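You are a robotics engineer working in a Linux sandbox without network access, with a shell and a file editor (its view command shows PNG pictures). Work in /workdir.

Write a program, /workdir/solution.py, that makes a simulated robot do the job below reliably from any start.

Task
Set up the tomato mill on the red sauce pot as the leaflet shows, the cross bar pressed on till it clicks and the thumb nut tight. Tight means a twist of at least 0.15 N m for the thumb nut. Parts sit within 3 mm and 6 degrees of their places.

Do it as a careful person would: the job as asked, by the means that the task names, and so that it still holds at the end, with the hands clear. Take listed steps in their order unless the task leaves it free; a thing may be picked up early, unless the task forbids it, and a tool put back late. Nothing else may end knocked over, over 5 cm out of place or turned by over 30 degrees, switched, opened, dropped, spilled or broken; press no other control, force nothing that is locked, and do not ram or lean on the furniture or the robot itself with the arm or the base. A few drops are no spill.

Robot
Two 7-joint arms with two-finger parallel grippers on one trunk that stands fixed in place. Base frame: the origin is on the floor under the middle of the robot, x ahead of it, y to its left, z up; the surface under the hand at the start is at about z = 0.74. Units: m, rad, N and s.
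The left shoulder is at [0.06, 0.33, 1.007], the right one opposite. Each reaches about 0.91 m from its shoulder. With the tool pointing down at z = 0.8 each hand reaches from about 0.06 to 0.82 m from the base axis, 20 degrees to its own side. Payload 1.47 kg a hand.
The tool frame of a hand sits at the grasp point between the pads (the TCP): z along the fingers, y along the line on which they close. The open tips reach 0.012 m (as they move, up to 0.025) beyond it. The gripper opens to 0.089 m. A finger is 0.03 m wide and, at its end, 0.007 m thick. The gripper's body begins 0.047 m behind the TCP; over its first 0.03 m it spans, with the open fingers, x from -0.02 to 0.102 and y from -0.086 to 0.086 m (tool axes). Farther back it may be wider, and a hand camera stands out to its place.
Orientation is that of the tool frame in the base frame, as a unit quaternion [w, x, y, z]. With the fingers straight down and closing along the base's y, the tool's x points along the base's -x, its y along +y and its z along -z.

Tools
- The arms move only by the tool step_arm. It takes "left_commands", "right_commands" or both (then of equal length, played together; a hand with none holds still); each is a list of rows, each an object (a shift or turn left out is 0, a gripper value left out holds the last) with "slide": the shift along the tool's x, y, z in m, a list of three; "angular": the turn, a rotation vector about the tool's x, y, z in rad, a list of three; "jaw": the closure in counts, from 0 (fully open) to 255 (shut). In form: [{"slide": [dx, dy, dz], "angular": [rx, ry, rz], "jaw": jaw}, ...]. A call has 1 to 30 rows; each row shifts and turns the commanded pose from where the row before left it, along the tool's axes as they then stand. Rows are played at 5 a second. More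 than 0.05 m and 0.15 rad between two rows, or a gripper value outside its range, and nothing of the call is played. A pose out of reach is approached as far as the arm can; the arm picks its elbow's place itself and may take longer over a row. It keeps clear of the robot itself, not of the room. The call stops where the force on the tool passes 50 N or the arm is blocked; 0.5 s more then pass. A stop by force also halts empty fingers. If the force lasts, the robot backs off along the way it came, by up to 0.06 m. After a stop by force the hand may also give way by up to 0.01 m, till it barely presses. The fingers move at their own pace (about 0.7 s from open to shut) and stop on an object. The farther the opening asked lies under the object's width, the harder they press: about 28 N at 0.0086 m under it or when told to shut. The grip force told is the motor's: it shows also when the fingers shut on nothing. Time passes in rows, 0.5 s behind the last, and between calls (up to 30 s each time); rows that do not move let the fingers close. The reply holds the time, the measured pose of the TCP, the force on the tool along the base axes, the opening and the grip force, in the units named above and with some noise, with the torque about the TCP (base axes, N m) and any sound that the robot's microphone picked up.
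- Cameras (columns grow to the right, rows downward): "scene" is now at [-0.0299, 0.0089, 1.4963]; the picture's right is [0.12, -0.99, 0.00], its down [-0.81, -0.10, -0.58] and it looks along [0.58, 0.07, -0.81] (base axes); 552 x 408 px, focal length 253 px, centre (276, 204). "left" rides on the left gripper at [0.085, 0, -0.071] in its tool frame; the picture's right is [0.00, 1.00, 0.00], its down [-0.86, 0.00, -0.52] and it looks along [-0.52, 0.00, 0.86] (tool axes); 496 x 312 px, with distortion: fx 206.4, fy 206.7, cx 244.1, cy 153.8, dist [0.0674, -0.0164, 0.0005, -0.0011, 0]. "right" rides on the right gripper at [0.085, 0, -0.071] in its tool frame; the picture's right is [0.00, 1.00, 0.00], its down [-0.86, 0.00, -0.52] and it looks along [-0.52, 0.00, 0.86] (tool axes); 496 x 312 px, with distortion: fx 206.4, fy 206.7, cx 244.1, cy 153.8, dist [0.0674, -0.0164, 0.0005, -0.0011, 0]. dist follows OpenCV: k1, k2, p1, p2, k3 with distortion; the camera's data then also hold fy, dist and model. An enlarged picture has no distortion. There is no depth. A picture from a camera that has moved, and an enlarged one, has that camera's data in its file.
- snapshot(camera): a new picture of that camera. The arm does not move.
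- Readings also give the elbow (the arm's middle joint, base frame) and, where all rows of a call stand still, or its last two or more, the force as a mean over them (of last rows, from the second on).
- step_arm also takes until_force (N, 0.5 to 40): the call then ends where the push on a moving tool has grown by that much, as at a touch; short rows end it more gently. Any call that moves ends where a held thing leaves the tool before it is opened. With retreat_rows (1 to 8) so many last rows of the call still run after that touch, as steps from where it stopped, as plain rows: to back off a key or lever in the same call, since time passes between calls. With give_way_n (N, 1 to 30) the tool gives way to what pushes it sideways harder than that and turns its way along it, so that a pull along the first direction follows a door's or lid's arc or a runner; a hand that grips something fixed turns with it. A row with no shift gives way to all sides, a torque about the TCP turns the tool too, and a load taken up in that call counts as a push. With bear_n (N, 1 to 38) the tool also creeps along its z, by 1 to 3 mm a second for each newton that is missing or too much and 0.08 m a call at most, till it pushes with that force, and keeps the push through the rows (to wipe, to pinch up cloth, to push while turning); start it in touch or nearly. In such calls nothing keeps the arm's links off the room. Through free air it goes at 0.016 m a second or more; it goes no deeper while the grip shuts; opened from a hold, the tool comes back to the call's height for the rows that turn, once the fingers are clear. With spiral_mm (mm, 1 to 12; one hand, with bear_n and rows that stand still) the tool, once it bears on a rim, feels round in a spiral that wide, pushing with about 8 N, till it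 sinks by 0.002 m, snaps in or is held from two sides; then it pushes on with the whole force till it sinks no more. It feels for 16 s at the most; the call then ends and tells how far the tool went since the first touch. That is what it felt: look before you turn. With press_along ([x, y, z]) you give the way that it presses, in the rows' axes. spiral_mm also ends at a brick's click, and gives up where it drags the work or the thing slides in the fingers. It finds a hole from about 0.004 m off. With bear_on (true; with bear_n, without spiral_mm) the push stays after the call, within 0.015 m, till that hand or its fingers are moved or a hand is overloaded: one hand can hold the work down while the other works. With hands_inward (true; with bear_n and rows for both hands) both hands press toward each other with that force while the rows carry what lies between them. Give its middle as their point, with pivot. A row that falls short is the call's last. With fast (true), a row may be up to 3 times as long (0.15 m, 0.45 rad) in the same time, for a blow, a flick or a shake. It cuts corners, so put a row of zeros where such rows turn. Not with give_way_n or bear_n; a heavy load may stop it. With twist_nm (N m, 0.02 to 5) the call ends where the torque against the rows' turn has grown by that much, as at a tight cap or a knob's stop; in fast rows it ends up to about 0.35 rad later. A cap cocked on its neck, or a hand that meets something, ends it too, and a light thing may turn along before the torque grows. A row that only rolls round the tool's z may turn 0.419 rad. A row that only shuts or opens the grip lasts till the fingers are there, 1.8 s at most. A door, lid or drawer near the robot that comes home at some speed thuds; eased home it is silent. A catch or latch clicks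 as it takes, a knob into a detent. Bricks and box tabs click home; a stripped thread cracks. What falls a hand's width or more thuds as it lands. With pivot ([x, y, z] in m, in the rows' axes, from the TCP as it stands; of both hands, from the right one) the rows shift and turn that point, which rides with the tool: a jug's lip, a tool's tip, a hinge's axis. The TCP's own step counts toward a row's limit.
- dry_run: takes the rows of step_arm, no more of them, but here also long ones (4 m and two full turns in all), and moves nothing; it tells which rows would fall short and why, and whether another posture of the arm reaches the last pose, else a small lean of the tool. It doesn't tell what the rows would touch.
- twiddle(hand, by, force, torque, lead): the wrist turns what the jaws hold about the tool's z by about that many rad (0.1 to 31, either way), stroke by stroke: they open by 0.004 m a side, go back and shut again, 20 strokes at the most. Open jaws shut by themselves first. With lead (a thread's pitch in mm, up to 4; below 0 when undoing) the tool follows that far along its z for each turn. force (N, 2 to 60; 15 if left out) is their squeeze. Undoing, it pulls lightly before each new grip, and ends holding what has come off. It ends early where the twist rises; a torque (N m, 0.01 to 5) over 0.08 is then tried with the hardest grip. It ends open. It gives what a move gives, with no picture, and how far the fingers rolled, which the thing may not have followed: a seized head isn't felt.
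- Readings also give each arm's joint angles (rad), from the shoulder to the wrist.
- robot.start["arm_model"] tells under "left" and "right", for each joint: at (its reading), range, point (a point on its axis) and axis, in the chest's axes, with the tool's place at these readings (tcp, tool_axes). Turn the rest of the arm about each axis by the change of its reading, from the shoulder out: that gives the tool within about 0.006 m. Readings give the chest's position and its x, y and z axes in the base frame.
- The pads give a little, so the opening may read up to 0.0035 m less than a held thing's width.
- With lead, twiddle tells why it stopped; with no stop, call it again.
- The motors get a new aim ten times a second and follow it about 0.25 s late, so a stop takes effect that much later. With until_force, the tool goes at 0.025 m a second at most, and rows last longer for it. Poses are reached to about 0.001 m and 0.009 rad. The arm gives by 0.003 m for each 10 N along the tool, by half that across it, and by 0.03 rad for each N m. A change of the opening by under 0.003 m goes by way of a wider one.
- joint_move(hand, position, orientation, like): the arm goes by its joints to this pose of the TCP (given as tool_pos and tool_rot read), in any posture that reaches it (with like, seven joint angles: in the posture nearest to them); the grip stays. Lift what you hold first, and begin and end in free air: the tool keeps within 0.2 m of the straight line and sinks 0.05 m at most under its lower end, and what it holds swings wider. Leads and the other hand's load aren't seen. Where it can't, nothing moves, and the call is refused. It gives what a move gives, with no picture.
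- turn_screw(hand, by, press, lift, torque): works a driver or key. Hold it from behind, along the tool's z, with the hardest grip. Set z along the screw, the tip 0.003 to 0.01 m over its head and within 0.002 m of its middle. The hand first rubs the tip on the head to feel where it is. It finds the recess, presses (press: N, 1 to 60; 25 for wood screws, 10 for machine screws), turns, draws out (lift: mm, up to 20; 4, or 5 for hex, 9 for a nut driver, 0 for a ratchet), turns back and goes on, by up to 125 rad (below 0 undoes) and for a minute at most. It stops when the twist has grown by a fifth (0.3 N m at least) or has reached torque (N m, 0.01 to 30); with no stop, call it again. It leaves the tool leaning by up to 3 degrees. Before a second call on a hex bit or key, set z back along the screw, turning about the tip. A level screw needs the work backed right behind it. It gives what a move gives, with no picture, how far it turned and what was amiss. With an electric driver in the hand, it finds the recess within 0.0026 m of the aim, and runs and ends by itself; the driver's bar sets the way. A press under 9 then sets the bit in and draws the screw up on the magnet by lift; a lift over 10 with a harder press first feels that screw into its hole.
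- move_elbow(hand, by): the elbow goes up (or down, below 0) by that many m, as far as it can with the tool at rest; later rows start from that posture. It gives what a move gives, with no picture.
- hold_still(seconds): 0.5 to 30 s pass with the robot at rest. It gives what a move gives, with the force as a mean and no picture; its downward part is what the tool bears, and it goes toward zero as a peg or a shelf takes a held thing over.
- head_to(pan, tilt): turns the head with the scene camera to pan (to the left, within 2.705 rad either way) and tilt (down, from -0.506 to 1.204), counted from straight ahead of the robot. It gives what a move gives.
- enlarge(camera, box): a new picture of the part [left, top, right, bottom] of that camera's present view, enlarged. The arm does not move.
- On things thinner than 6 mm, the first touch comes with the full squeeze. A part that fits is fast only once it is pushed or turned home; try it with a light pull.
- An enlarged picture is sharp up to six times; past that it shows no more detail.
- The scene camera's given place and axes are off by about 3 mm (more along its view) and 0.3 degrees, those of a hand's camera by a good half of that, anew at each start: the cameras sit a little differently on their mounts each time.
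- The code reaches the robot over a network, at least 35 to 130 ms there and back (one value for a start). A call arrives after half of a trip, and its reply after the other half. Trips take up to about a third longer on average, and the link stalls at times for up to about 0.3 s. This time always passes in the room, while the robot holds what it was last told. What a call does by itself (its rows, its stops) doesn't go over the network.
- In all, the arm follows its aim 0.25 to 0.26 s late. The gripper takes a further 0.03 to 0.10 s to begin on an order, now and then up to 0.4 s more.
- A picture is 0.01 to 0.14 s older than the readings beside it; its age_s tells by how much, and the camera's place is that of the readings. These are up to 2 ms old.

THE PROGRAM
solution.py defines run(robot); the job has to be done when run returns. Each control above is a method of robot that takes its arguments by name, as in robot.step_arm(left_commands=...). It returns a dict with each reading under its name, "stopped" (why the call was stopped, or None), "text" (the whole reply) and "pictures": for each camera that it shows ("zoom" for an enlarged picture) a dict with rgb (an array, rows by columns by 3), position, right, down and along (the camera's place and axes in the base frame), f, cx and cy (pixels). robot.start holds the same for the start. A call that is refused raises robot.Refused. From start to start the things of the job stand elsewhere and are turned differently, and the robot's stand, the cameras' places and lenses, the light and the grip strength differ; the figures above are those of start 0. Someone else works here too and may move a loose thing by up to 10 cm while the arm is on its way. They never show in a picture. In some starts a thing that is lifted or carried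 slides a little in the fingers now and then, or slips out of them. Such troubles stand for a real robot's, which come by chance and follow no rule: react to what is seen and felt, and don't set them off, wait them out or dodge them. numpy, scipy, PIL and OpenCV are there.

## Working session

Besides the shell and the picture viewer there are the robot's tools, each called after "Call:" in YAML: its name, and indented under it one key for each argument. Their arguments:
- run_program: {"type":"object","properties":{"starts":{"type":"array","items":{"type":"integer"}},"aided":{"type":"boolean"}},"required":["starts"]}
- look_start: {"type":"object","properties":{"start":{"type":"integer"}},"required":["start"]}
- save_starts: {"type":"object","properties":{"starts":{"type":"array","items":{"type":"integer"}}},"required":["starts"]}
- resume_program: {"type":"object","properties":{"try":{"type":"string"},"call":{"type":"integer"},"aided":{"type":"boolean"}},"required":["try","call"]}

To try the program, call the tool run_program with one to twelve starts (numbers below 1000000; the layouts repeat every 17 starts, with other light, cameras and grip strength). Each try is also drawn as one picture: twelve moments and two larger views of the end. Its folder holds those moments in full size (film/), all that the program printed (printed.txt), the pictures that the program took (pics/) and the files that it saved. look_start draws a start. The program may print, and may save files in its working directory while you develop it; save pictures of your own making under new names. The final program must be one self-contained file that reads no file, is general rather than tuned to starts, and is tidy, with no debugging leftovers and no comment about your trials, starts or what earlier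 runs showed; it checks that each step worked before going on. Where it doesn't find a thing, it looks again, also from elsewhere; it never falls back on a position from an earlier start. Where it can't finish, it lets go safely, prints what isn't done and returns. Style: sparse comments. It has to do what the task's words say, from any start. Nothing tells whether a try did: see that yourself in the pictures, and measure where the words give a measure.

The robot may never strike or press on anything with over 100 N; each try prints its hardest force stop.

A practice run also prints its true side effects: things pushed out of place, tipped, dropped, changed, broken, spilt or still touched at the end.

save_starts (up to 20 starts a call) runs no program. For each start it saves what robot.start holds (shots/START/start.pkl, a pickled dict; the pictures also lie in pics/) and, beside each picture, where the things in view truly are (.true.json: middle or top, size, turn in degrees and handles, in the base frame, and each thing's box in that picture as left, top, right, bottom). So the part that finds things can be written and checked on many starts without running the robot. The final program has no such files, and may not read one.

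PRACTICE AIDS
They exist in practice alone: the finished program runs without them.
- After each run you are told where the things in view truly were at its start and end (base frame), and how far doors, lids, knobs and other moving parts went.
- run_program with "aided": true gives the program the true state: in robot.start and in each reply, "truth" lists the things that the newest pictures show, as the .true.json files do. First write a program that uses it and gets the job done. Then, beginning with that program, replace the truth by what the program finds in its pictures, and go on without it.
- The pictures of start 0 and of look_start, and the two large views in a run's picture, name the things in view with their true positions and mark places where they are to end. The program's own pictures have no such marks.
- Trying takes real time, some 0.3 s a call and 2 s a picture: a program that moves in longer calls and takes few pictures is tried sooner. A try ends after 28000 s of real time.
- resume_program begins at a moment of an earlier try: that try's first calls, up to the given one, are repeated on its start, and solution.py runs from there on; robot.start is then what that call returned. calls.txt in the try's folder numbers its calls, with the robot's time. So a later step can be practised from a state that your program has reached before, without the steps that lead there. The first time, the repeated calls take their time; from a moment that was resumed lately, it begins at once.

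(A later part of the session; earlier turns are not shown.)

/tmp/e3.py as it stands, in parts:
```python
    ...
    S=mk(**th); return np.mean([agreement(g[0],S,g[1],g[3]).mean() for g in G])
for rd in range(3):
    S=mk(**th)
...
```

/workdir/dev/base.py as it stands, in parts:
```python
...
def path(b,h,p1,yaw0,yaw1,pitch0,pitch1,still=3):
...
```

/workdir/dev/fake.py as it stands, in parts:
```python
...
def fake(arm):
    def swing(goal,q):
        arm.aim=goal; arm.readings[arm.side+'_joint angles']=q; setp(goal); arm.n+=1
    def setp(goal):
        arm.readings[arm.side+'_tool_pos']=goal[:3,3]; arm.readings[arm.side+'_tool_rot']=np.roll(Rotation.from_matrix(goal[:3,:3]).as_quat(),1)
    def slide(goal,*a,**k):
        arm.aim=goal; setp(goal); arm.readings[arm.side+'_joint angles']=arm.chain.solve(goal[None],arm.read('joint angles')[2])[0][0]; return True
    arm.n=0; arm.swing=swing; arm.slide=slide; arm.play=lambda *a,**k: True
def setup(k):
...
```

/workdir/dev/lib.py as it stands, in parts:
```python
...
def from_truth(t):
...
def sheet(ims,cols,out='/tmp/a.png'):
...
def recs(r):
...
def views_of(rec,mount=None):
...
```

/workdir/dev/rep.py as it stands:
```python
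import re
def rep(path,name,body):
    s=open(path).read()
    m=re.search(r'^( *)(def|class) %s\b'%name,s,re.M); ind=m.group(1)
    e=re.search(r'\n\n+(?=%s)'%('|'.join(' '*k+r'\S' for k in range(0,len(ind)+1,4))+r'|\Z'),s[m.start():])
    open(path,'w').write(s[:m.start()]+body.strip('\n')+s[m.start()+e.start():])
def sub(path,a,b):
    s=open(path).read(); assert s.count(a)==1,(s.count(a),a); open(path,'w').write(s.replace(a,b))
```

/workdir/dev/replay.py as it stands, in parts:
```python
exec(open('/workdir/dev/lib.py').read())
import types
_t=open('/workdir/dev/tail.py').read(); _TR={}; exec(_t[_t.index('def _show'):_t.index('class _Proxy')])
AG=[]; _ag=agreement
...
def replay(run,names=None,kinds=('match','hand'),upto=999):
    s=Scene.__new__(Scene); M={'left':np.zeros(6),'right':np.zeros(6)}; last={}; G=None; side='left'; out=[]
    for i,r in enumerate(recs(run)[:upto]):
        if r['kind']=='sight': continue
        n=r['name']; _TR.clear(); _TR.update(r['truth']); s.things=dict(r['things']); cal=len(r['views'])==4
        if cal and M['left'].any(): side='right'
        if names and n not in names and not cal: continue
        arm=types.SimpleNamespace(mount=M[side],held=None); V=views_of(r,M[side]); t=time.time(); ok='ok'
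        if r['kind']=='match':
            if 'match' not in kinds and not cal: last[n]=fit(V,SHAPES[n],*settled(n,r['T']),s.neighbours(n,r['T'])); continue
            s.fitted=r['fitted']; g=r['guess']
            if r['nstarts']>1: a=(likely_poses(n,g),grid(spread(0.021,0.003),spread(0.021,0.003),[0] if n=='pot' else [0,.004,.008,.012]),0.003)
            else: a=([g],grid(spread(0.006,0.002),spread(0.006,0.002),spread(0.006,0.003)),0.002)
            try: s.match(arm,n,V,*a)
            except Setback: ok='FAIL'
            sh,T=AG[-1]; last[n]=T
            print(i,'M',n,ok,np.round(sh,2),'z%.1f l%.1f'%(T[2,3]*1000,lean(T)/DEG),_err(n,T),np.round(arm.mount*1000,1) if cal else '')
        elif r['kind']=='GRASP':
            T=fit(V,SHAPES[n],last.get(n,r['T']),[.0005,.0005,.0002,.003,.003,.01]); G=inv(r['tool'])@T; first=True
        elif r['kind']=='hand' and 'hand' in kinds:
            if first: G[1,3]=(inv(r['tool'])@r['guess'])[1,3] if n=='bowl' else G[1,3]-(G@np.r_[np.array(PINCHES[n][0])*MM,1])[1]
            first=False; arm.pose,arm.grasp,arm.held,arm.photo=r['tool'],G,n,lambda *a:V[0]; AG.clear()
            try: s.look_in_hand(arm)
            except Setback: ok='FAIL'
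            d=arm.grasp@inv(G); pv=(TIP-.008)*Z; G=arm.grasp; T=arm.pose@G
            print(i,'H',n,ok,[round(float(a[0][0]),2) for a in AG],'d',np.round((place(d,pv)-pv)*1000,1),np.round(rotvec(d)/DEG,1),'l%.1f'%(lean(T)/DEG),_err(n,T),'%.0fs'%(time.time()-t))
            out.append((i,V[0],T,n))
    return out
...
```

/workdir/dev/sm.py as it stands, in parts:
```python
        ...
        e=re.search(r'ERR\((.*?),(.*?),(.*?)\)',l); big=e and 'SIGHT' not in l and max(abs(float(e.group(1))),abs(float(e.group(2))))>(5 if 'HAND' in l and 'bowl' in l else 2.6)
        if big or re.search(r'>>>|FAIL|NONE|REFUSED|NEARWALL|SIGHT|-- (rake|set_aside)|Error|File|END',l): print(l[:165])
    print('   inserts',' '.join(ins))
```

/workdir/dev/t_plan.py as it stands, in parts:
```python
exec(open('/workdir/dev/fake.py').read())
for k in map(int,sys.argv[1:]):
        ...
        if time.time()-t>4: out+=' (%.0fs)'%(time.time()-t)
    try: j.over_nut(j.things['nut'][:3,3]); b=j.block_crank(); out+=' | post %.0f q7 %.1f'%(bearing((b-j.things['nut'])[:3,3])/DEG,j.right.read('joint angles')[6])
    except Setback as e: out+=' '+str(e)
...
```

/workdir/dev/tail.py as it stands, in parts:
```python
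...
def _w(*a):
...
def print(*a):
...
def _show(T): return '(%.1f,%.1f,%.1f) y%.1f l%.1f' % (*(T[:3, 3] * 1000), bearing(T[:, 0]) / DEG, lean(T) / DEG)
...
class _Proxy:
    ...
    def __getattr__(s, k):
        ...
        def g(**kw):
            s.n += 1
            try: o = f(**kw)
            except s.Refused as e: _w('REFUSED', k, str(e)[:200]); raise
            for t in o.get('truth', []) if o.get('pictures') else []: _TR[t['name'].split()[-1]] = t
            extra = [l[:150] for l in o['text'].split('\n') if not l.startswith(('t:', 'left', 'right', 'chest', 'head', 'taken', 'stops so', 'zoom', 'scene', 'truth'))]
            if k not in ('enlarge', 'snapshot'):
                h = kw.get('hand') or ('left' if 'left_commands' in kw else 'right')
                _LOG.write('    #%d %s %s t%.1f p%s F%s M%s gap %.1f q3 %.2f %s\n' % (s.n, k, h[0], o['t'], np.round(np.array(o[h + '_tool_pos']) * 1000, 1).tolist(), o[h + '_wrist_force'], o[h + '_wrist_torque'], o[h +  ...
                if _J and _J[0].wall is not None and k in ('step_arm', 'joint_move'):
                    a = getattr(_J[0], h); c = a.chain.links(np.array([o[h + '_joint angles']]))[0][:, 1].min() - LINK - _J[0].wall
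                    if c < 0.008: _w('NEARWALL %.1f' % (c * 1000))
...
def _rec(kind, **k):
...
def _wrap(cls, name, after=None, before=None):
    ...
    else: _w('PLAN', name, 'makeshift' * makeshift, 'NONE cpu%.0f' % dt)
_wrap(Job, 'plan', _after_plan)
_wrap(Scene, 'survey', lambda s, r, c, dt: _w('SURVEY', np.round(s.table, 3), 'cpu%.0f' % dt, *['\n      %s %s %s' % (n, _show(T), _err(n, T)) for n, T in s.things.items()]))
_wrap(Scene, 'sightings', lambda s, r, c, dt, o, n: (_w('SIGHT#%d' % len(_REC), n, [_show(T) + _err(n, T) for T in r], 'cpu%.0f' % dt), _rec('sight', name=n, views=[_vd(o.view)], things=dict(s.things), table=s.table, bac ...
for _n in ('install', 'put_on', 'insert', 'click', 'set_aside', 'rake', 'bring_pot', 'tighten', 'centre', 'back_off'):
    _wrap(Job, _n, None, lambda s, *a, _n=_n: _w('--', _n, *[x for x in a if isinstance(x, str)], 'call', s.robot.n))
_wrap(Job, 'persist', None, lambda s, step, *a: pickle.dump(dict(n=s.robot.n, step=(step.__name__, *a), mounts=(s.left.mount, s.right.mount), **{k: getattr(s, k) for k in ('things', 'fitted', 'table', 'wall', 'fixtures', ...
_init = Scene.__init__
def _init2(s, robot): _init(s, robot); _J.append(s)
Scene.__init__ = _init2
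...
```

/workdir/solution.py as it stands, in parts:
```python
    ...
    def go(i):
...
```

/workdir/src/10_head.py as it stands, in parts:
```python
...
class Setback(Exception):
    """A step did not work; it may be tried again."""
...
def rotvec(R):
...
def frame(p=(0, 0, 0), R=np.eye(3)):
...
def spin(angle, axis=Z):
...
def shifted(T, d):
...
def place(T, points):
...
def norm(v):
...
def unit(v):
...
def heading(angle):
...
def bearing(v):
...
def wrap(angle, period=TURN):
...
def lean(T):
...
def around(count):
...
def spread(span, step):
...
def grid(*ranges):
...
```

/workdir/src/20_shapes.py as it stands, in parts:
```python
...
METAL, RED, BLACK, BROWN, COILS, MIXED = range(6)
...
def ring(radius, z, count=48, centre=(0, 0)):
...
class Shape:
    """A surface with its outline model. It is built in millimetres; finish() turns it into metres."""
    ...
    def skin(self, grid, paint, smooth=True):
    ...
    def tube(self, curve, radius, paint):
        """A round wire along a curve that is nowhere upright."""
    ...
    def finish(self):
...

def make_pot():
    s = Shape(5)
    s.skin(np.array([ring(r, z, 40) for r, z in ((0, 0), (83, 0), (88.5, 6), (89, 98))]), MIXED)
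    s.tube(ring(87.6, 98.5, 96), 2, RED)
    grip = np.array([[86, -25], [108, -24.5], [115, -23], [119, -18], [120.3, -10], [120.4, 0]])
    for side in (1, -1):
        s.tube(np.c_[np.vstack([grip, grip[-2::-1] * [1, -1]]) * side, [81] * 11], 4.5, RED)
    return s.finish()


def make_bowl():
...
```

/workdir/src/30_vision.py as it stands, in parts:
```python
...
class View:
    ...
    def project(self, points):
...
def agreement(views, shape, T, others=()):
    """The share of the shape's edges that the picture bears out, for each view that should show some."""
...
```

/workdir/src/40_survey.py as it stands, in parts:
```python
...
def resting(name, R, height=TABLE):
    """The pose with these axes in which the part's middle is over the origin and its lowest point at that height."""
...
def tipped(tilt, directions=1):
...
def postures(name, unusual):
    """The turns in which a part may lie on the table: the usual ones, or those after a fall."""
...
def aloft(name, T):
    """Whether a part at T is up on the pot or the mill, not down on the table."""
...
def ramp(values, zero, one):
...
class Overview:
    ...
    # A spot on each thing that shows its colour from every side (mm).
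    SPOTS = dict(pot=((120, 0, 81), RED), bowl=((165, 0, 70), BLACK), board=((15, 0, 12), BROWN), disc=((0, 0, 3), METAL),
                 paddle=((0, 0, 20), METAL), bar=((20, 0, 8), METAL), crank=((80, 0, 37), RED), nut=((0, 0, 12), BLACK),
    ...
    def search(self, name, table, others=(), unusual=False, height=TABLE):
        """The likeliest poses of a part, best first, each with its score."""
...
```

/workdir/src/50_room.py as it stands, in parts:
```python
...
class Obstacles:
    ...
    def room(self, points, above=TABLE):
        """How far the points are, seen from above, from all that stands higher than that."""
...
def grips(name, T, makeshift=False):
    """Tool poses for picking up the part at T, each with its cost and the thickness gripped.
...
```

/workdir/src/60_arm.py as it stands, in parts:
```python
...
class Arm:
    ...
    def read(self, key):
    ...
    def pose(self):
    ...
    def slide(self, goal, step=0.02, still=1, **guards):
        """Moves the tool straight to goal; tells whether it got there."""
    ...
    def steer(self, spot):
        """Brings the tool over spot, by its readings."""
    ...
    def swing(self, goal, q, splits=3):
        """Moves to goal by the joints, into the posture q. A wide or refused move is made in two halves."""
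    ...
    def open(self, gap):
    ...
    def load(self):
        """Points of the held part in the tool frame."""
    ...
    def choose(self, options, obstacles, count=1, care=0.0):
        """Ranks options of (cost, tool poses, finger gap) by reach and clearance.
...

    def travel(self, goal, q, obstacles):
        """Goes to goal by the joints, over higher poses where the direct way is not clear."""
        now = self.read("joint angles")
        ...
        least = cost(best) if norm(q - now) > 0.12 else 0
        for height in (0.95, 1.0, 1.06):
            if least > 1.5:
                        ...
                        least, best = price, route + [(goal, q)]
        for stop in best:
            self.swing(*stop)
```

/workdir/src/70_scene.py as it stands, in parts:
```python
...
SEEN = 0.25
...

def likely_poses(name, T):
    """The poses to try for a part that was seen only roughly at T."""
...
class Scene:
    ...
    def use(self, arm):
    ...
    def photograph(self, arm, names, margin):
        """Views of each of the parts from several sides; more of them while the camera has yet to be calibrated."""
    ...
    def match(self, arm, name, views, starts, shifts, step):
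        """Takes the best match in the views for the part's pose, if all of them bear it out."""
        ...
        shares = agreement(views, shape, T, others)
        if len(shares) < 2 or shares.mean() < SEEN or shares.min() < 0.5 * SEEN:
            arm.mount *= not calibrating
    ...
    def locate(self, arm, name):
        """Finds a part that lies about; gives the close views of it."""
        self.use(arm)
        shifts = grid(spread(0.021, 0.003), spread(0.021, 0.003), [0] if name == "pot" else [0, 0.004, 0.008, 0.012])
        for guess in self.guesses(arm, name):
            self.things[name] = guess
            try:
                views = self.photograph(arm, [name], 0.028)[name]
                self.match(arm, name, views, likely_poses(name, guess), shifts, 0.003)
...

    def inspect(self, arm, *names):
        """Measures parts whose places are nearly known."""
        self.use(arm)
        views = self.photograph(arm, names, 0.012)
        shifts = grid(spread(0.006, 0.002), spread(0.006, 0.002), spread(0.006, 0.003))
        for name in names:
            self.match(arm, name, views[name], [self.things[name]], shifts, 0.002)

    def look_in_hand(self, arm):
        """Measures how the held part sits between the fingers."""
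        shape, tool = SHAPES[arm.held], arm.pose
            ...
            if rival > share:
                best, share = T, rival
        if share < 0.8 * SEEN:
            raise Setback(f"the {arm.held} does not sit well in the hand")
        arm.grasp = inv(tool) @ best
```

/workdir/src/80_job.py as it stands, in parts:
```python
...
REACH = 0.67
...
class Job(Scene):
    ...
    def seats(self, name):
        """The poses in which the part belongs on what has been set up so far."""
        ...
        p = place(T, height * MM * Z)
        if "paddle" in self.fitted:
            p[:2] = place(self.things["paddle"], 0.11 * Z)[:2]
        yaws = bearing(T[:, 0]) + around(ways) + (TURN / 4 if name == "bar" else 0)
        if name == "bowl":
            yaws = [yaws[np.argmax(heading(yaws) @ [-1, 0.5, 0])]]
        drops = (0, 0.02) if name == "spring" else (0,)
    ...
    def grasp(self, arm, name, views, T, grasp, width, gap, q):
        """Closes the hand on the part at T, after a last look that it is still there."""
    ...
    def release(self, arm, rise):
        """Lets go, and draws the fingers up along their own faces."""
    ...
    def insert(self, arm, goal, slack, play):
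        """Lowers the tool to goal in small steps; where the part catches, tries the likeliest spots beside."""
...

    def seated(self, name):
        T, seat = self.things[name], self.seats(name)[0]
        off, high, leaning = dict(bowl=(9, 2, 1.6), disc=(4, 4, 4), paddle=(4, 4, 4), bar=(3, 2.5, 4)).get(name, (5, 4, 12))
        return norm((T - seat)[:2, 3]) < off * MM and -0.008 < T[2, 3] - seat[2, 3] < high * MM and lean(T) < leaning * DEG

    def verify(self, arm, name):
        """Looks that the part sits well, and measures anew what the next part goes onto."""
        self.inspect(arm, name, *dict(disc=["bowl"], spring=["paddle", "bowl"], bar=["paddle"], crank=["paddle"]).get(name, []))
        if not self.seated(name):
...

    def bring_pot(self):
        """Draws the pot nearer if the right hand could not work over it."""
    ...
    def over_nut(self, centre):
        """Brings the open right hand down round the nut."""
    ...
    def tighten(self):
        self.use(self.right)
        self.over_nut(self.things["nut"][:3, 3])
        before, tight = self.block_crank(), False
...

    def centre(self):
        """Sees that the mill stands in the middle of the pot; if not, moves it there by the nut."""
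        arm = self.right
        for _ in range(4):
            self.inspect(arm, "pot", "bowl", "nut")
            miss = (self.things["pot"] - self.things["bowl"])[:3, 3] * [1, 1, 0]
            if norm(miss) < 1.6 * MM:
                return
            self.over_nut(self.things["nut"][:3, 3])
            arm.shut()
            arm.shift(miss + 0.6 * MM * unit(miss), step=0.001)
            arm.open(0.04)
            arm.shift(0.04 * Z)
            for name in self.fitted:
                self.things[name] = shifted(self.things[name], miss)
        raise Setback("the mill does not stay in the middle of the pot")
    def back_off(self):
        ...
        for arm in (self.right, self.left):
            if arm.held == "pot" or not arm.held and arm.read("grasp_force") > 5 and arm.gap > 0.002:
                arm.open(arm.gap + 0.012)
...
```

View /tmp/a.png

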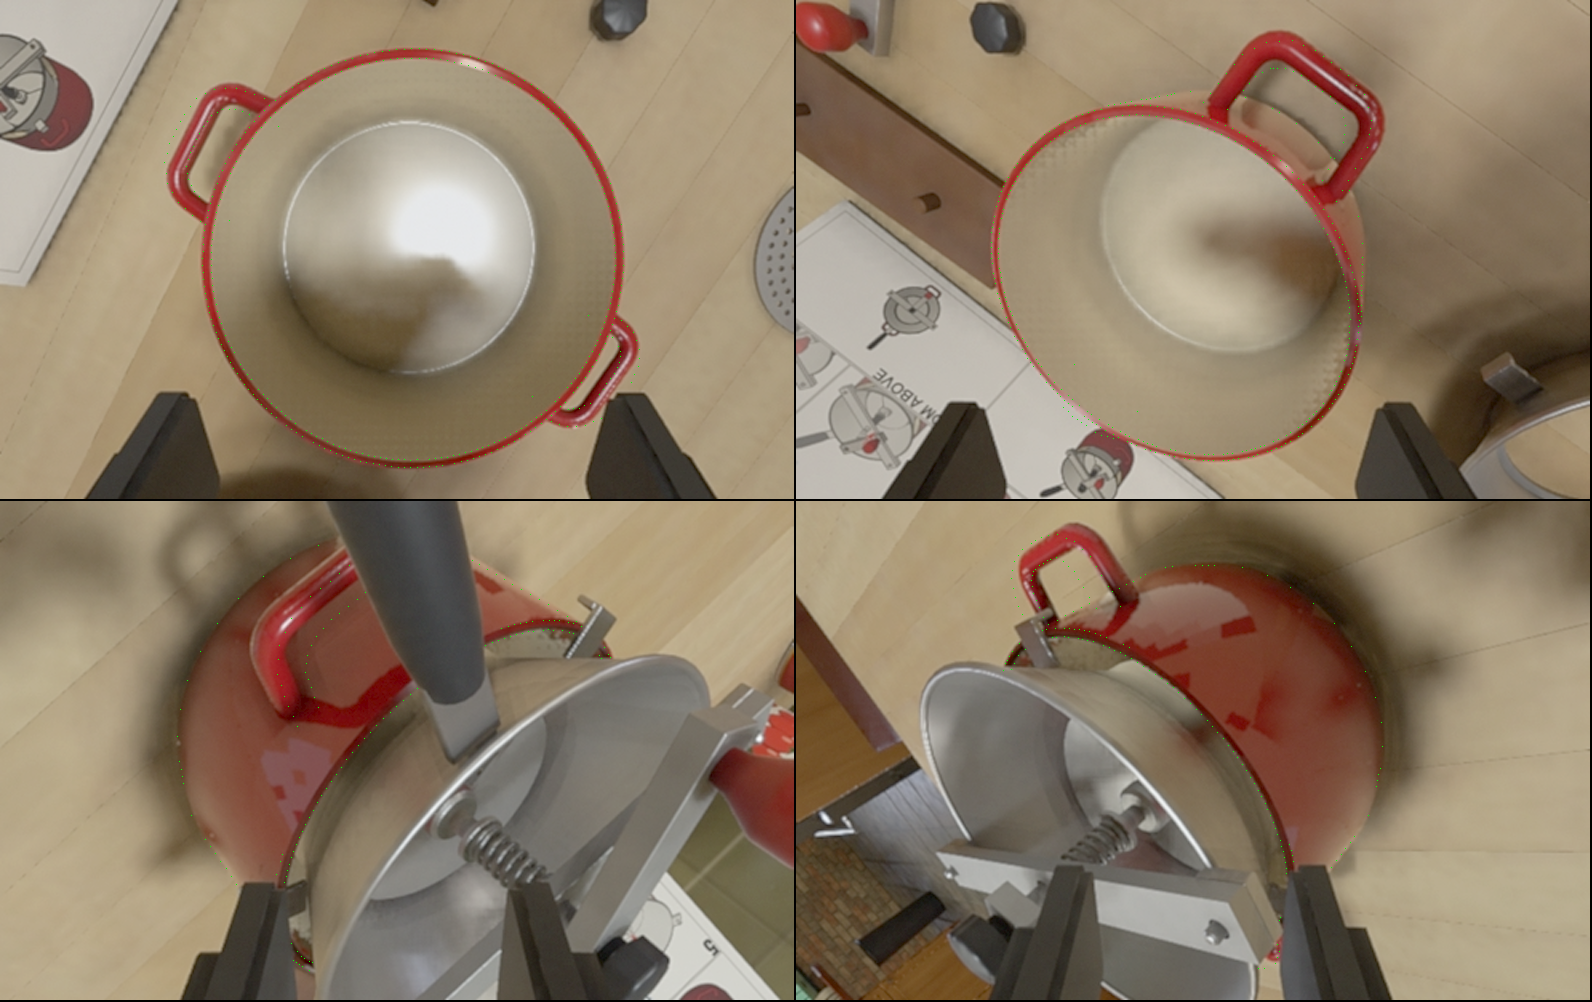

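```bash
cd /workdir; export OMP_NUM_THREADS=1 OPENBLAS_NUM_THREADS=1; sed -i "s/^th=dict.*/th={'r0': 68.5, 'r1': 81.5, 'z1': 2.5, 'r2': 89.0, 'z2': 25.25, 'r3': 89.9, 'rr': 87.6, 'zr': 99.25, 'tr': 1.62, 'hx': 116.2, 'hw0': 28.0, 'hw1': 25.7, 'hc': 16.5, 'hz0': 80.25, 'hz1': 79.5, 'ht': 4.31}/; s/for rd in range(3)/for rd in range(1,4)/" /tmp/e3.py; (timeout 3000 python3 /tmp/e3.py > /tmp/e3.out 2>&1 &) ; sleep 2; python3 - <<'E'
import sys; sys.path.insert(0,'dev')
from rep import *
S='src/70_scene.py'; J='src/80_job.py'
rep(S,'likely_poses','''
def turned(name, T):
    """The pose T, and those turned a little from it about the upright."""
    centre = place(T, SHAPES[name].centre) if name == "bar" else T[:3, 3]
    step = min(0.004 / SHAPES[name].radius, 0.1)
    angles = [0] if name in ("disc", "nut", "spring") else spread(max(4 * step, 0.22), step)
    return [frame(centre) @ spin(a) @ shifted(T, -centre) for a in angles]


def likely_poses(name, T):
    """The poses to try for a part that was seen only roughly at T."""
    centre, poses = SHAPES[name].centre, turned(name, T)
    if aloft(name, T):
        turns = [R @ T[:3, :3] for tilt in (6, 14, 25) for R in tipped(tilt, 8)]
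        return poses + [frame(place(T, centre) - R @ centre, R) for R in turns]
    turns = [P[:3, :3] for P in poses] + (postures(name, False) if name in ("pot", "paddle", "spring", "nut") else [])
    return [shifted(resting(name, R), place(T, centre) * [1, 1, 0]) for R in turns]
''')
sub(S,'''    centre = place(T, SHAPES[name].centre) if name == "bar" else T[:3, 3]
''','')
sub(S,'''    return [frame(centre) @ spin(a) @ shifted(T, -centre) for a in angles]''','''    return [frame(T[:3, 3], rot(a * Z) @ T[:3, :3]) for a in angles]''')
sub(S,'''        if len(shares) < 2 or shares.mean() < SEEN or shares.min() < 0.5 * SEEN:''','''        if len(shares) < 2 or shares.mean() < 1.3 * SEEN or shares.min() < 0.8 * SEEN:''')
sub(S,'''        shifts = grid(spread(0.021, 0.003), spread(0.021, 0.003), [0] if name == "pot" else [0, 0.004, 0.008, 0.012])
''','''        span = 0.03 if SHAPES[name].radius < 0.03 else 0.021
        shifts = grid(spread(span, 0.003), spread(span, 0.003), [0] if name == "pot" else [0, 0.004, 0.008, 0.012])
''')
sub(S,'''self.photograph(arm, [name], 0.028)[name]''','''self.photograph(arm, [name], span + 0.006)[name]''')
rep(S,'inspect','''
    def inspect(self, arm, *names):
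        """Measures parts whose places are nearly known; gives the views of the last."""
        self.use(arm)
        views = self.photograph(arm, names, 0.012)
        shifts = grid(spread(0.008, 0.002), spread(0.008, 0.002), spread(0.006, 0.003))
        for name in names:
            self.match(arm, name, views[name], turned(name, self.things[name]), shifts, 0.002)
        return views[names[-1]]
''')
sub(S,'''                best, share = T, rival
''','''                best, share = T, rival
        if arm.held == "bowl":
            slips = spread(0.22, 0.015)
            slip = slips[np.argmax([agreement(views, shape, best @ spin(a), others)[0] - 0.1 * abs(a) for a in slips])]
            best = best @ spin(slip)
''')
rep(J,'seated','''
    def seated(self, name):
        T, seat = self.things[name], self.seats(name)[0]
        off, high, leaning = dict(bowl=(9, 2, 1.6), disc=(4, 4, 4), paddle=(4, 4, 4), bar=(3, 2.5, 4)).get(name, (5, 4, 12))
        if name == "bowl" and norm(rotvec(inv(seat) @ T)) > 15 * DEG:
            return False
        return norm((T - seat)[:2, 3]) < off * MM and -0.008 < T[2, 3] - seat[2, 3] < high * MM and lean(T) < leaning * DEG
''')
rep(J,'bring_pot','''
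    def drag(self, arm, name, views, goal):
        """Grips a thing and slides it to goal, with all that hangs on it."""
        T = self.things[name]
        move, way = goal @ inv(T), unit((goal - T)[:3, 3])
        found = grips(name, T, True)
        options = [(cost + 3 * abs(P[:3, 0] @ way), [P @ frame(-0.07 * Z), P, move @ P, shifted(move @ P, 0.06 * Z)], width + 0.016)
                   for cost, P, width in found]
        ranked = arm.choose(options, self.obstacles(name))
        if not ranked:
            raise Setback(f"the {name} cannot be gripped to move it")
        _, i, q = ranked[0]
        self.grasp(arm, name, views, T, inv(found[i][1]) @ T, found[i][2], options[i][2], q)
        goal = move @ self.things[name] @ inv(arm.grasp)
        if arm.slide(goal, step=0.005, until_force=20):
            arm.steer(goal[:3, 3])
        self.release(arm, 0.06)

    def bring_pot(self):
        """Draws the pot nearer if the right hand could not work over it."""
        for _ in range(3):
            views = self.locate(self.left, "pot")
            T, obstacles = self.things["pot"], self.obstacles("pot")
            if norm((T[:3, 3] - self.right.chain.shoulder)[:2]) < REACH:
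                return
            moves = grid(spread(0.24, 0.01), spread(0.24, 0.01), [0])
            out = norm((T[:3, 3] + moves - self.right.chain.shoulder)[:, :2])
            moves = moves[(out < REACH - 0.008) & (out > REACH - 0.03)]
            hull = place(T, SHAPES["pot"].hull[::12])
            free = np.min([obstacles.room(hull + share * moves[:, None]).min(1) for share in (0.33, 0.67, 1)], axis=0)
            move = moves[np.argmin(norm(moves) + 0.1 * ramp(free, 0.03, 0.005) + (free < 0.005))]
            self.drag(self.left, "pot", views, shifted(T, move))
        raise Setback("the pot is out of reach")
''')
rep(J,'centre','''
    def centre(self):
        """Sees that the mill stands true on the pot; if not, moves it by the bar."""
        for _ in range(4):
            views = self.inspect(self.right, "pot", "bowl", "bar")
            seat, bowl = self.seats("bowl")[0], self.things["bowl"]
            miss, turn = (seat - bowl)[:3, 3] * [1, 1, 0], rotvec(seat @ inv(bowl))[2]
            if norm(miss) < 1.7 * MM and abs(turn) < 3.5 * DEG:
                return
            move = frame(bowl[:3, 3] + miss + 0.5 * MM * unit(miss), rot(turn * Z)) @ frame(-bowl[:3, 3])
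            moved = {name: move @ self.things[name] for name in self.fitted}
            self.drag(self.right, "bar", views, moved["bar"])
            self.things.update(moved)
        raise Setback("the mill does not stay in the middle of the pot")
''')
sub(J,'''        if "paddle" in self.fitted:
            p[:2]''','''        if "paddle" in self.fitted and name != "bowl":
            p[:2]''')
sub(J,'''            if arm.held == "pot" or not arm.held and arm.read("grasp_force") > 5 and arm.gap > 0.002:''','''            if arm.held in ("pot", *self.fitted) or not arm.held and arm.read("grasp_force") > 5 and arm.gap > 0.002:''')
E
grep -n "def over_nut" -A3 src/80_job.py; cat /tmp/e3.out
```

```text
309:    def over_nut(self, centre):
310-        """Brings the open right hand down round the nut."""
311-        arm, obstacles = self.right, self.obstacles("nut")
312-        spot = centre * [1, 1, 0] + (self.things["nut"][2, 3] + TIP + 0.0045) * Z
```

```bash
cd /workdir; python3 - <<'E'
import sys; sys.path.insert(0,'dev')
from rep import *
J='src/80_job.py'; A='src/60_arm.py'
sub(J,'''            yaws = [yaws[np.argmax(heading(yaws) @ [-1, 0.5, 0])]]''','''            towards = self.things[name][:3, 0] if name in self.fitted else [-1, 0.5, 0]
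            yaws = [yaws[np.argmax(heading(yaws) @ towards)]]''')
sub(J,'''norm(rotvec(inv(seat) @ T)) > 15 * DEG''','''abs(wrap(bearing(T[:, 0]) - bearing(seat[:, 0]), np.pi)) > 15 * DEG''')
sub(J,'''    def over_nut(self, centre):''','''    def over_nut(self):''')
sub(J,'''        spot = centre * [1, 1, 0] + (self.things["nut"][2, 3] + TIP + 0.0045) * Z''','''        spot = self.things["nut"][:3, 3] + (TIP + 0.0045) * Z''')
sub(J,'''self.over_nut(self.things["nut"][:3, 3])''','''self.over_nut()''')
sub(A,'''    def travel(self, goal, q, obstacles):
        """Goes to goal by the joints, over higher poses where the direct way is not clear."""''','''    def route(self, goal, q, obstacles):
        """The cost and the stops of the best way to goal; it leads over higher poses where the direct one is not clear."""''')
sub(A,'''        for height in (0.95, 1.0, 1.06):''','''        for height in (0.95, 1.0, 1.06, 1.13):''')
sub(A,'''        for stop in best:
            self.swing(*stop)''','''        return least, best

    def travel(self, goal, q, obstacles):
        for stop in self.route(goal, q, obstacles)[1]:
            self.swing(*stop)''')
T='dev/tail.py'
sub(T,'''            except s.Refused as e: _w(''','''            except s.Refused as e: s.n -= 1; _w(''')
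sub(T,'''_wrap(Job, 'plan', _after_plan)''','''_wrap(Job, 'plan', _after_plan)
def _after_route(s, r, ctx, dt, goal, q, ob):
    if r[0] > 20:
        _w('ROUTE#%d cost %.0f stops %d held %s from %s to %s' % (len(_REC), r[0], len(r[1]), s.held, _show(s.aim), _show(goal)))
        _rec('route', name=s.side, q0=s.read('joint angles'), aim=s.aim, goal=goal, q=q, wall=ob.wall, cloud=ob.cloud.astype('f4'), held=s.held, grasp=s.grasp, gap=s.gap)
_wrap(Arm, 'route', _after_route)''')
sub(T,"'tighten', 'centre', 'back_off'","'drag', 'tighten', 'centre', 'back_off'")
sub(T,'''def _init2(s, robot): _init(s, robot); _J.append(s)''','''_RESUME = None
def _init2(s, robot):
    if _RESUME:
        import base64, zlib
        st, start = pickle.loads(zlib.decompress(base64.b64decode(_RESUME))); now = robot.start; robot.start = start; robot.n = st['n']
    _init(s, robot); _J.append(s)
    if _RESUME:
        s.readings.update(now); s.left.aim, s.right.aim = s.left.pose, s.right.pose
        s.left.mount[:], s.right.mount[:] = st['mounts']
        for k in ('things', 'fitted', 'table', 'wall', 'fixtures', 'backdrop'): setattr(s, k, st[k])
        _p = s.persist; go = []
        def persist(step, *a):
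            if go or (step.__name__, *a) == st['step']: go.append(1); _p(step, *a)
        s.persist = persist''')
sub('dev/replay.py',"if r['kind']=='sight'","if r['kind'] in ('sight','route')")
sub('dev/sm.py',"NEARWALL|SIGHT","NEARWALL|ROUTE|SIGHT")
sub('dev/t_plan.py',"j.over_nut(j.things['nut'][:3,3])","j.over_nut()")
sub('dev/fake.py',"    arm.n=0;","    arm.steer=lambda *a: None; arm.n=0;")
open('dev/resume.py','w').write('''# usage: resume.py RUN step [part]  -> builds solution.py that starts at that step; prints the call to resume from
import sys,pickle,glob,re,base64,zlib,os,numpy as np
d=glob.glob('/workdir/runs/'+sys.argv[1]+'*')[0]; f=open(d+'/state.pkl','rb')
while True:
    st=pickle.load(f)
    if st['step']==tuple(sys.argv[2:]): break
start=pickle.load(open('/workdir/shots/%d/start.pkl'%(int(re.search(r'start(\\d+)',d).group(1))%17),'rb'))
for p in start['pictures'].values(): p['rgb']=np.zeros_like(p['rgb'])
os.system('/workdir/dev/mk.sh'); s=open('/workdir/solution.py').read()
open('/workdir/solution.py','w').write(s.replace('_RESUME = None','_RESUME = %r'%base64.b64encode(zlib.compress(pickle.dumps((st,start))))))
print(d,'call',st['n'])
''')
E
sleep 420; cat /tmp/e3.out
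```

```text
[('027_start35', False), ('027_start35', True), ('027_start42', False), ('027_start42', True), ('027_start40', False), ('027_start40', True), ('026_start36', False), ('026_start50', False), ('026_start50', True), ('026_start51', False), ('026_start51', True), ('027_start37', False)]
0.6071 {'r0': 67.0, 'r1': 81.5, 'z1': 2.5, 'r2': 89.0, 'z2': 25.25, 'r3': 89.9, 'rr': 87.6, 'zr': 99.25, 'tr': 1.62, 'hx': 115.15, 'hw0': 28.0, 'hw1': 25.7, 'hc': 18.75, 'hz0': 80.25, 'hz1': 79.5, 'ht': 3.93}
0.6127 {'r0': 67.0, 'r1': 81.5, 'z1': 2.5, 'r2': 89.0, 'z2': 25.25, 'r3': 89.9, 'rr': 87.6, 'zr': 99.25, 'tr': 1.62, 'hx': 115.15, 'hw0': 29.2, 'hw1': 26.3, 'hc': 19.88, 'hz0': 79.5, 'hz1': 79.5, 'ht': 3.74}
0.6143 {'r0': 64.0, 'r1': 81.5, 'z1': 2.5, 'r2': 89.0, 'z2': 25.25, 'r3': 89.9, 'rr': 87.6, 'zr': 99.25, 'tr': 1.62, 'hx': 115.15, 'hw0': 29.2, 'hw1': 26.3, 'hc': 19.88, 'hz0': 79.5, 'hz1': 78.75, 'ht': 3.37}
027_start35 False [0.3 1.  0.4] -0.3 [0.7707 0.7341]
027_start35 True [ 0.   0.7 -0. ] -0.1 [0.5294 0.5085 0.5511]
027_start42 False [-0.9 -0.2  0.2] 0.4 [0.7837 0.6859]
027_start42 True [-0.2 -0.  -0. ] -0.2 [0.6025 0.6082 0.531 ]
027_start40 False [1.  0.8 0.4] -0.7 [0.8095 0.7116]
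027_start40 True [ 0.2  0.2 -0.1] 0.4 [0.597  0.5596 0.5728]
026_start36 False [-0.2  0.3 -0.3] -0.6 [0.7628 0.7658]
026_start50 False [ 0.7  1.2 -0.2] -0.3 [0.7739 0.6692]
026_start50 True [-0.4  0.4 -0. ] 0.5 [0.4894 0.3898 0.5076]
026_start51 False [0.2 1.6 0.1] 0.5 [0.7552 0.6623]
026_start51 True [-0.2  0.9  0. ] 0.6 [0.6471 0.4697 0.3473]
027_start37 False [-1.1 -1.5  0.4] -0.1 [0.7516 0.6681]
```

```bash
cd /workdir; export OMP_NUM_THREADS=1 OPENBLAS_NUM_THREADS=1; rm -f /tmp/a.png; cat > /tmp/e6.py <<'E'
exec(open('/workdir/dev/lib.py').read())
ims=[]
for run,i in (('027_start35',1),('027_start42',1),('027_start35',72)):
    R=recs(run); r=R[i]; assert r['name']=='pot'; T=r['T'].copy(); T[:3,:3]=from_truth(r['truth']['pot'])[:3,:3]
    for v in views_of(r)[:2]:
      for sg in (1,-1):
        g=np.stack(np.meshgrid(np.arange(75,135,.25)*sg,np.arange(-42,42,.25),[80.]),-1)[:,:,0]*MM
        u=v.project(place(T,g.reshape(-1,3))).reshape(*g.shape[:2],2).astype('f4'); im=cv2.remap(v.rgb[...,::-1].copy(),u,None,cv2.INTER_CUBIC)
        for x in range(80,135,10): cv2.line(im,((x-75)*4,0),((x-75)*4,400),(255,255,0),1)
        for y in range(-40,41,10): cv2.line(im,(0,(y+42)*4),(400,(y+42)*4),(255,255,0),1)
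        e=place(inv(T),v.pose[:3,3])*1000; cv2.putText(im,'%d %d %d'%(e[0]*sg,e[1],e[2]),(3,20),0,.5,(0,0,0),2); ims.append(im)
sheet(ims,6)
E
python3 /tmp/e6.py
```

```text
(no output)
```

View /tmp/a.png

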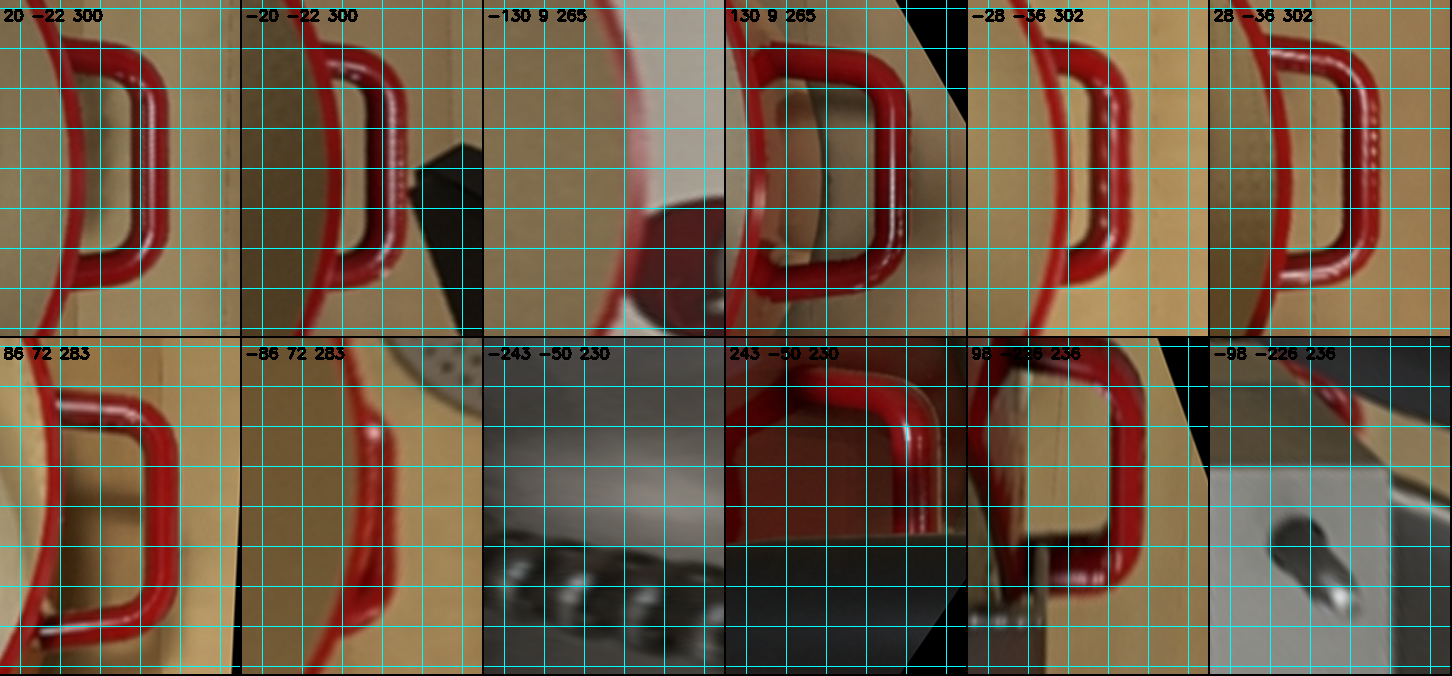

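```bash
cd /workdir; export OMP_NUM_THREADS=1 OPENBLAS_NUM_THREADS=1; sed -i "s/^th=dict.*/XX/; s/^th={.*/th={'r0': 70, 'r1': 81.5, 'z1': 2.5, 'r2': 89.0, 'z2': 25.25, 'r3': 89.9, 'rr': 87.6, 'zr': 99.25, 'tr': 1.62, 'hx': 116, 'hw0': 28.5, 'hw1': 24.5, 'hc': 10, 'hz0': 73, 'hz1': 73, 'ht': 4.2}/; s/for rd in range(1,4)/for rd in range(1,3)/; s/^st=dict.*/st=dict(hx=.5,hw0=.6,hw1=.6,hc=1.5,hz0=1,hz1=.7,ht=.25)/" /tmp/e3.py; python3 /tmp/e3.py | tail -14
```

```text
0.6708 {'r0': 70, 'r1': 81.5, 'z1': 2.5, 'r2': 89.0, 'z2': 25.25, 'r3': 89.9, 'rr': 87.6, 'zr': 99.25, 'tr': 1.62, 'hx': 115.62, 'hw0': 29.4, 'hw1': 25.4, 'hc': 7.75, 'hz0': 71.5, 'hz1': 71.95, 'ht': 4.39}
0.6932 {'r0': 70, 'r1': 81.5, 'z1': 2.5, 'r2': 89.0, 'z2': 25.25, 'r3': 89.9, 'rr': 87.6, 'zr': 99.25, 'tr': 1.62, 'hx': 115.62, 'hw0': 30.3, 'hw1': 25.85, 'hc': 10.0, 'hz0': 70.0, 'hz1': 71.95, 'ht': 4.58}
027_start35 False [0.3 1.1 0.4] -0.2 [0.8434 0.8042]
027_start35 True [ 0.   0.7 -0. ] 0.1 [0.6258 0.667  0.6866]
027_start42 False [-0.9 -0.2  0.2] 0.3 [0.853  0.7242]
027_start42 True [-0.1 -0.1  0. ] -0.2 [0.694  0.7283 0.6371]
027_start40 False [0.9 0.8 0.4] 0.3 [0.8775 0.7828]
027_start40 True [ 0.3  0.1 -0.1] 0.1 [0.6895 0.6692 0.737 ]
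026_start36 False [-0.1  0.4 -0.4] -0.1 [0.7972 0.8344]
026_start50 False [ 0.6  1.2 -0.2] 0.5 [0.835  0.7086]
026_start50 True [-0.3  0.6 -0. ] 0.4 [0.5569 0.5207 0.6512]
026_start51 False [0.2 1.7 0.1] -0.1 [0.8304 0.6808]
026_start51 True [-0.4  0.9  0. ] -0.3 [0.8077 0.5436 0.4562]
027_start37 False [-1.2 -1.4  0.4] -0.6 [0.802  0.7478]
```

```bash
cd /workdir; export OMP_NUM_THREADS=1 OPENBLAS_NUM_THREADS=1; python3 - <<'E'
import sys; sys.path.insert(0,'dev')
from rep import *
rep('src/20_shapes.py','make_pot','''
def make_pot():
    s = Shape(5)
    s.skin(np.array([ring(r, z, 40) for r, z in ((0, 0), (70, 0), (81.5, 2.5), (89, 25.2), (89.9, 99.2))]), MIXED)
    s.tube(ring(87.6, 99.2, 96), 1.6, RED)
    grip = np.array([[84, -30.3, 70], [105.6, -25.8, 71.4], [110.6, -24.5, 71.7], [114.3, -20.8, 72], [115.6, -15.8, 72]])
    for angle in around(2):
        s.tube(place(spin(angle), np.vstack([grip, grip[::-1] * [1, -1, 1]])), 4.5, RED)
    return s.finish()
''')
sub('src/40_survey.py','pot=((120, 0, 81), RED)','pot=((115, 0, 72), RED)')
E
cat dev/t_survey.py; python3 dev/resume.py 027_start42 centre
```

```text
exec(open('/workdir/dev/lib.py').read())
ims=[]
for k in map(int,sys.argv[1:]):
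    s=survey_data(k); v=View(stitch(s['full'],s['tiles'])); o=Overview(v); TR=tdict(s['truth']); c=o.leaflet()
    tb=o.table(); out='L%d %s'%(k,np.round(tb,3))
    if c is not None: o.claim(c[None])
    others=[]
    for n in o.SPOTS:
        t=time.time(); F=o.search(n,tb,others); S=SHAPES[n]
        if not F: out+=' | %s NONE'%n; continue
        sc,T=F[0]; m=place(T,S.centre); sec=max([f[0] for f in F if norm(place(f[1],S.centre)-m)>0.04]+[0])
        e=norm((m-TR[n]['centre'])[:2])*1000 if n in TR else 0
        dy=wrap(bearing(T[:,0])-bearing(from_truth(TR[n])[:,0]),np.pi if n in('pot','bar') else TURN)/DEG if n in('pot','bowl','paddle','bar','crank') else 0
        if n in ('spring',) or e>15: out+=' tint %s'%[(round(float(o.tint(n,f[1],np.zeros((1,3)))[0]),2),int(norm(place(f[1],S.centre)-m)*1000)) for f in F[::3]]+' | %s %.2f/%.2f e%.0f y%.0f t%.0f/%d %.0fs'%(n[:3],sc,sec,e,dy,lean(T)/DEG,TR[n]['tilt'] if n in TR else 0,time.time()-t)
        others.append((S,T))
        if n=='bowl': cn=o.cans(tb); o.claim(np.hstack([cn+d for d in (0.015*Y,-0.015*Y)]))
        if n not in ('board','bar'): o.claim(place(T,S.faces))
    print(out,'',flush=True)Traceback (most recent call last):
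  File "/workdir/dev/resume.py", line 5, in <module>
    st=pickle.load(f)
EOFError: Ran out of input
```

```bash
cd /workdir; export OMP_NUM_THREADS=1 OPENBLAS_NUM_THREADS=1; python3 - <<'E'
import sys; sys.path.insert(0,'dev')
from rep import *
sub('dev/resume.py','''while True:
    st=pickle.load(f)
    if st['step']==tuple(sys.argv[2:]): break''','''idx='survey bowl disc paddle spring bar crank nut tighten centre'.split().index(sys.argv[2])
for _ in range(idx+1): st=pickle.load(f)
st['idx']=idx''')
sub('dev/tail.py','''            if go or (step.__name__, *a) == st['step']: go.append(1); _p(step, *a)''','''            go.append(1)
            if len(go) > st['idx']: _p(step, *a)''')
E
python3 dev/resume.py 027_start42 centre; sed -i "s/if n in ('spring',) or e>15: out+=' tint.*for f in F\[::3\]\]+/if n in ('pot',) or e>15: out+=/" dev/t_survey.py; (python3 dev/t_survey.py 0 1 2 3 4 5 6 7 8 9 10 11 12 13 14 15 16 > /tmp/sv.out 2>&1 &)
```

```text
1767 solution.py
/workdir/runs/027_start42 call 410
```

Call:
resume_program:
  try: "027_start42"
  call: 410
  aided: true

```text
start 42: the program ran to its end; ended at 823 s after 36 calls; force stops 0; side effects: none; picture: runs/029_start42/film.png
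truly, at the start (base frame, m): sauce pot middle [0.56, 0.08, 0.79], turned 0.0 degrees; mill bowl middle [0.568, 0.362, 0.788], turned 107.0 degrees; sieve disc middle [0.321, -0.035, 0.751], turned 87.0 degrees; mill paddle middle [0.714, -0.102, 0.8], turned -87.0 degrees; coil spring middle [0.585, -0.319, 0.748], turned 6.0 degrees; mill crank middle [0.376, -0.43, 0.765], turned 156.0 degrees; cross bar middle [0.527, -0.352, 0.744], turned 1.0 degrees; thumb nut middle [0.331, -0.206, 0.75], turned -146.0 degrees; drying board middle [0.619, -0.193, 0.754], turned -95.0 degrees
truly, at the end (base frame, m): sauce pot middle [0.56, 0.08, 0.79], turned 0.0 degrees; mill bowl middle [0.508, 0.078, 0.852], turned 90.0 degrees; sieve disc middle [0.561, 0.076, 0.819], turned 78.0 degrees; mill paddle middle [0.56, 0.078, 0.872], turned -78.0 degrees; coil spring middle [0.561, 0.077, 0.871], turned 26.0 degrees; mill crank middle [0.546, 0.118, 0.93], turned 109.0 degrees; cross bar middle [0.561, 0.078, 0.892], turned 90.0 degrees; thumb nut middle [0.559, 0.08, 0.928], turned 107.0 degrees
('The mill is set up.',)
```

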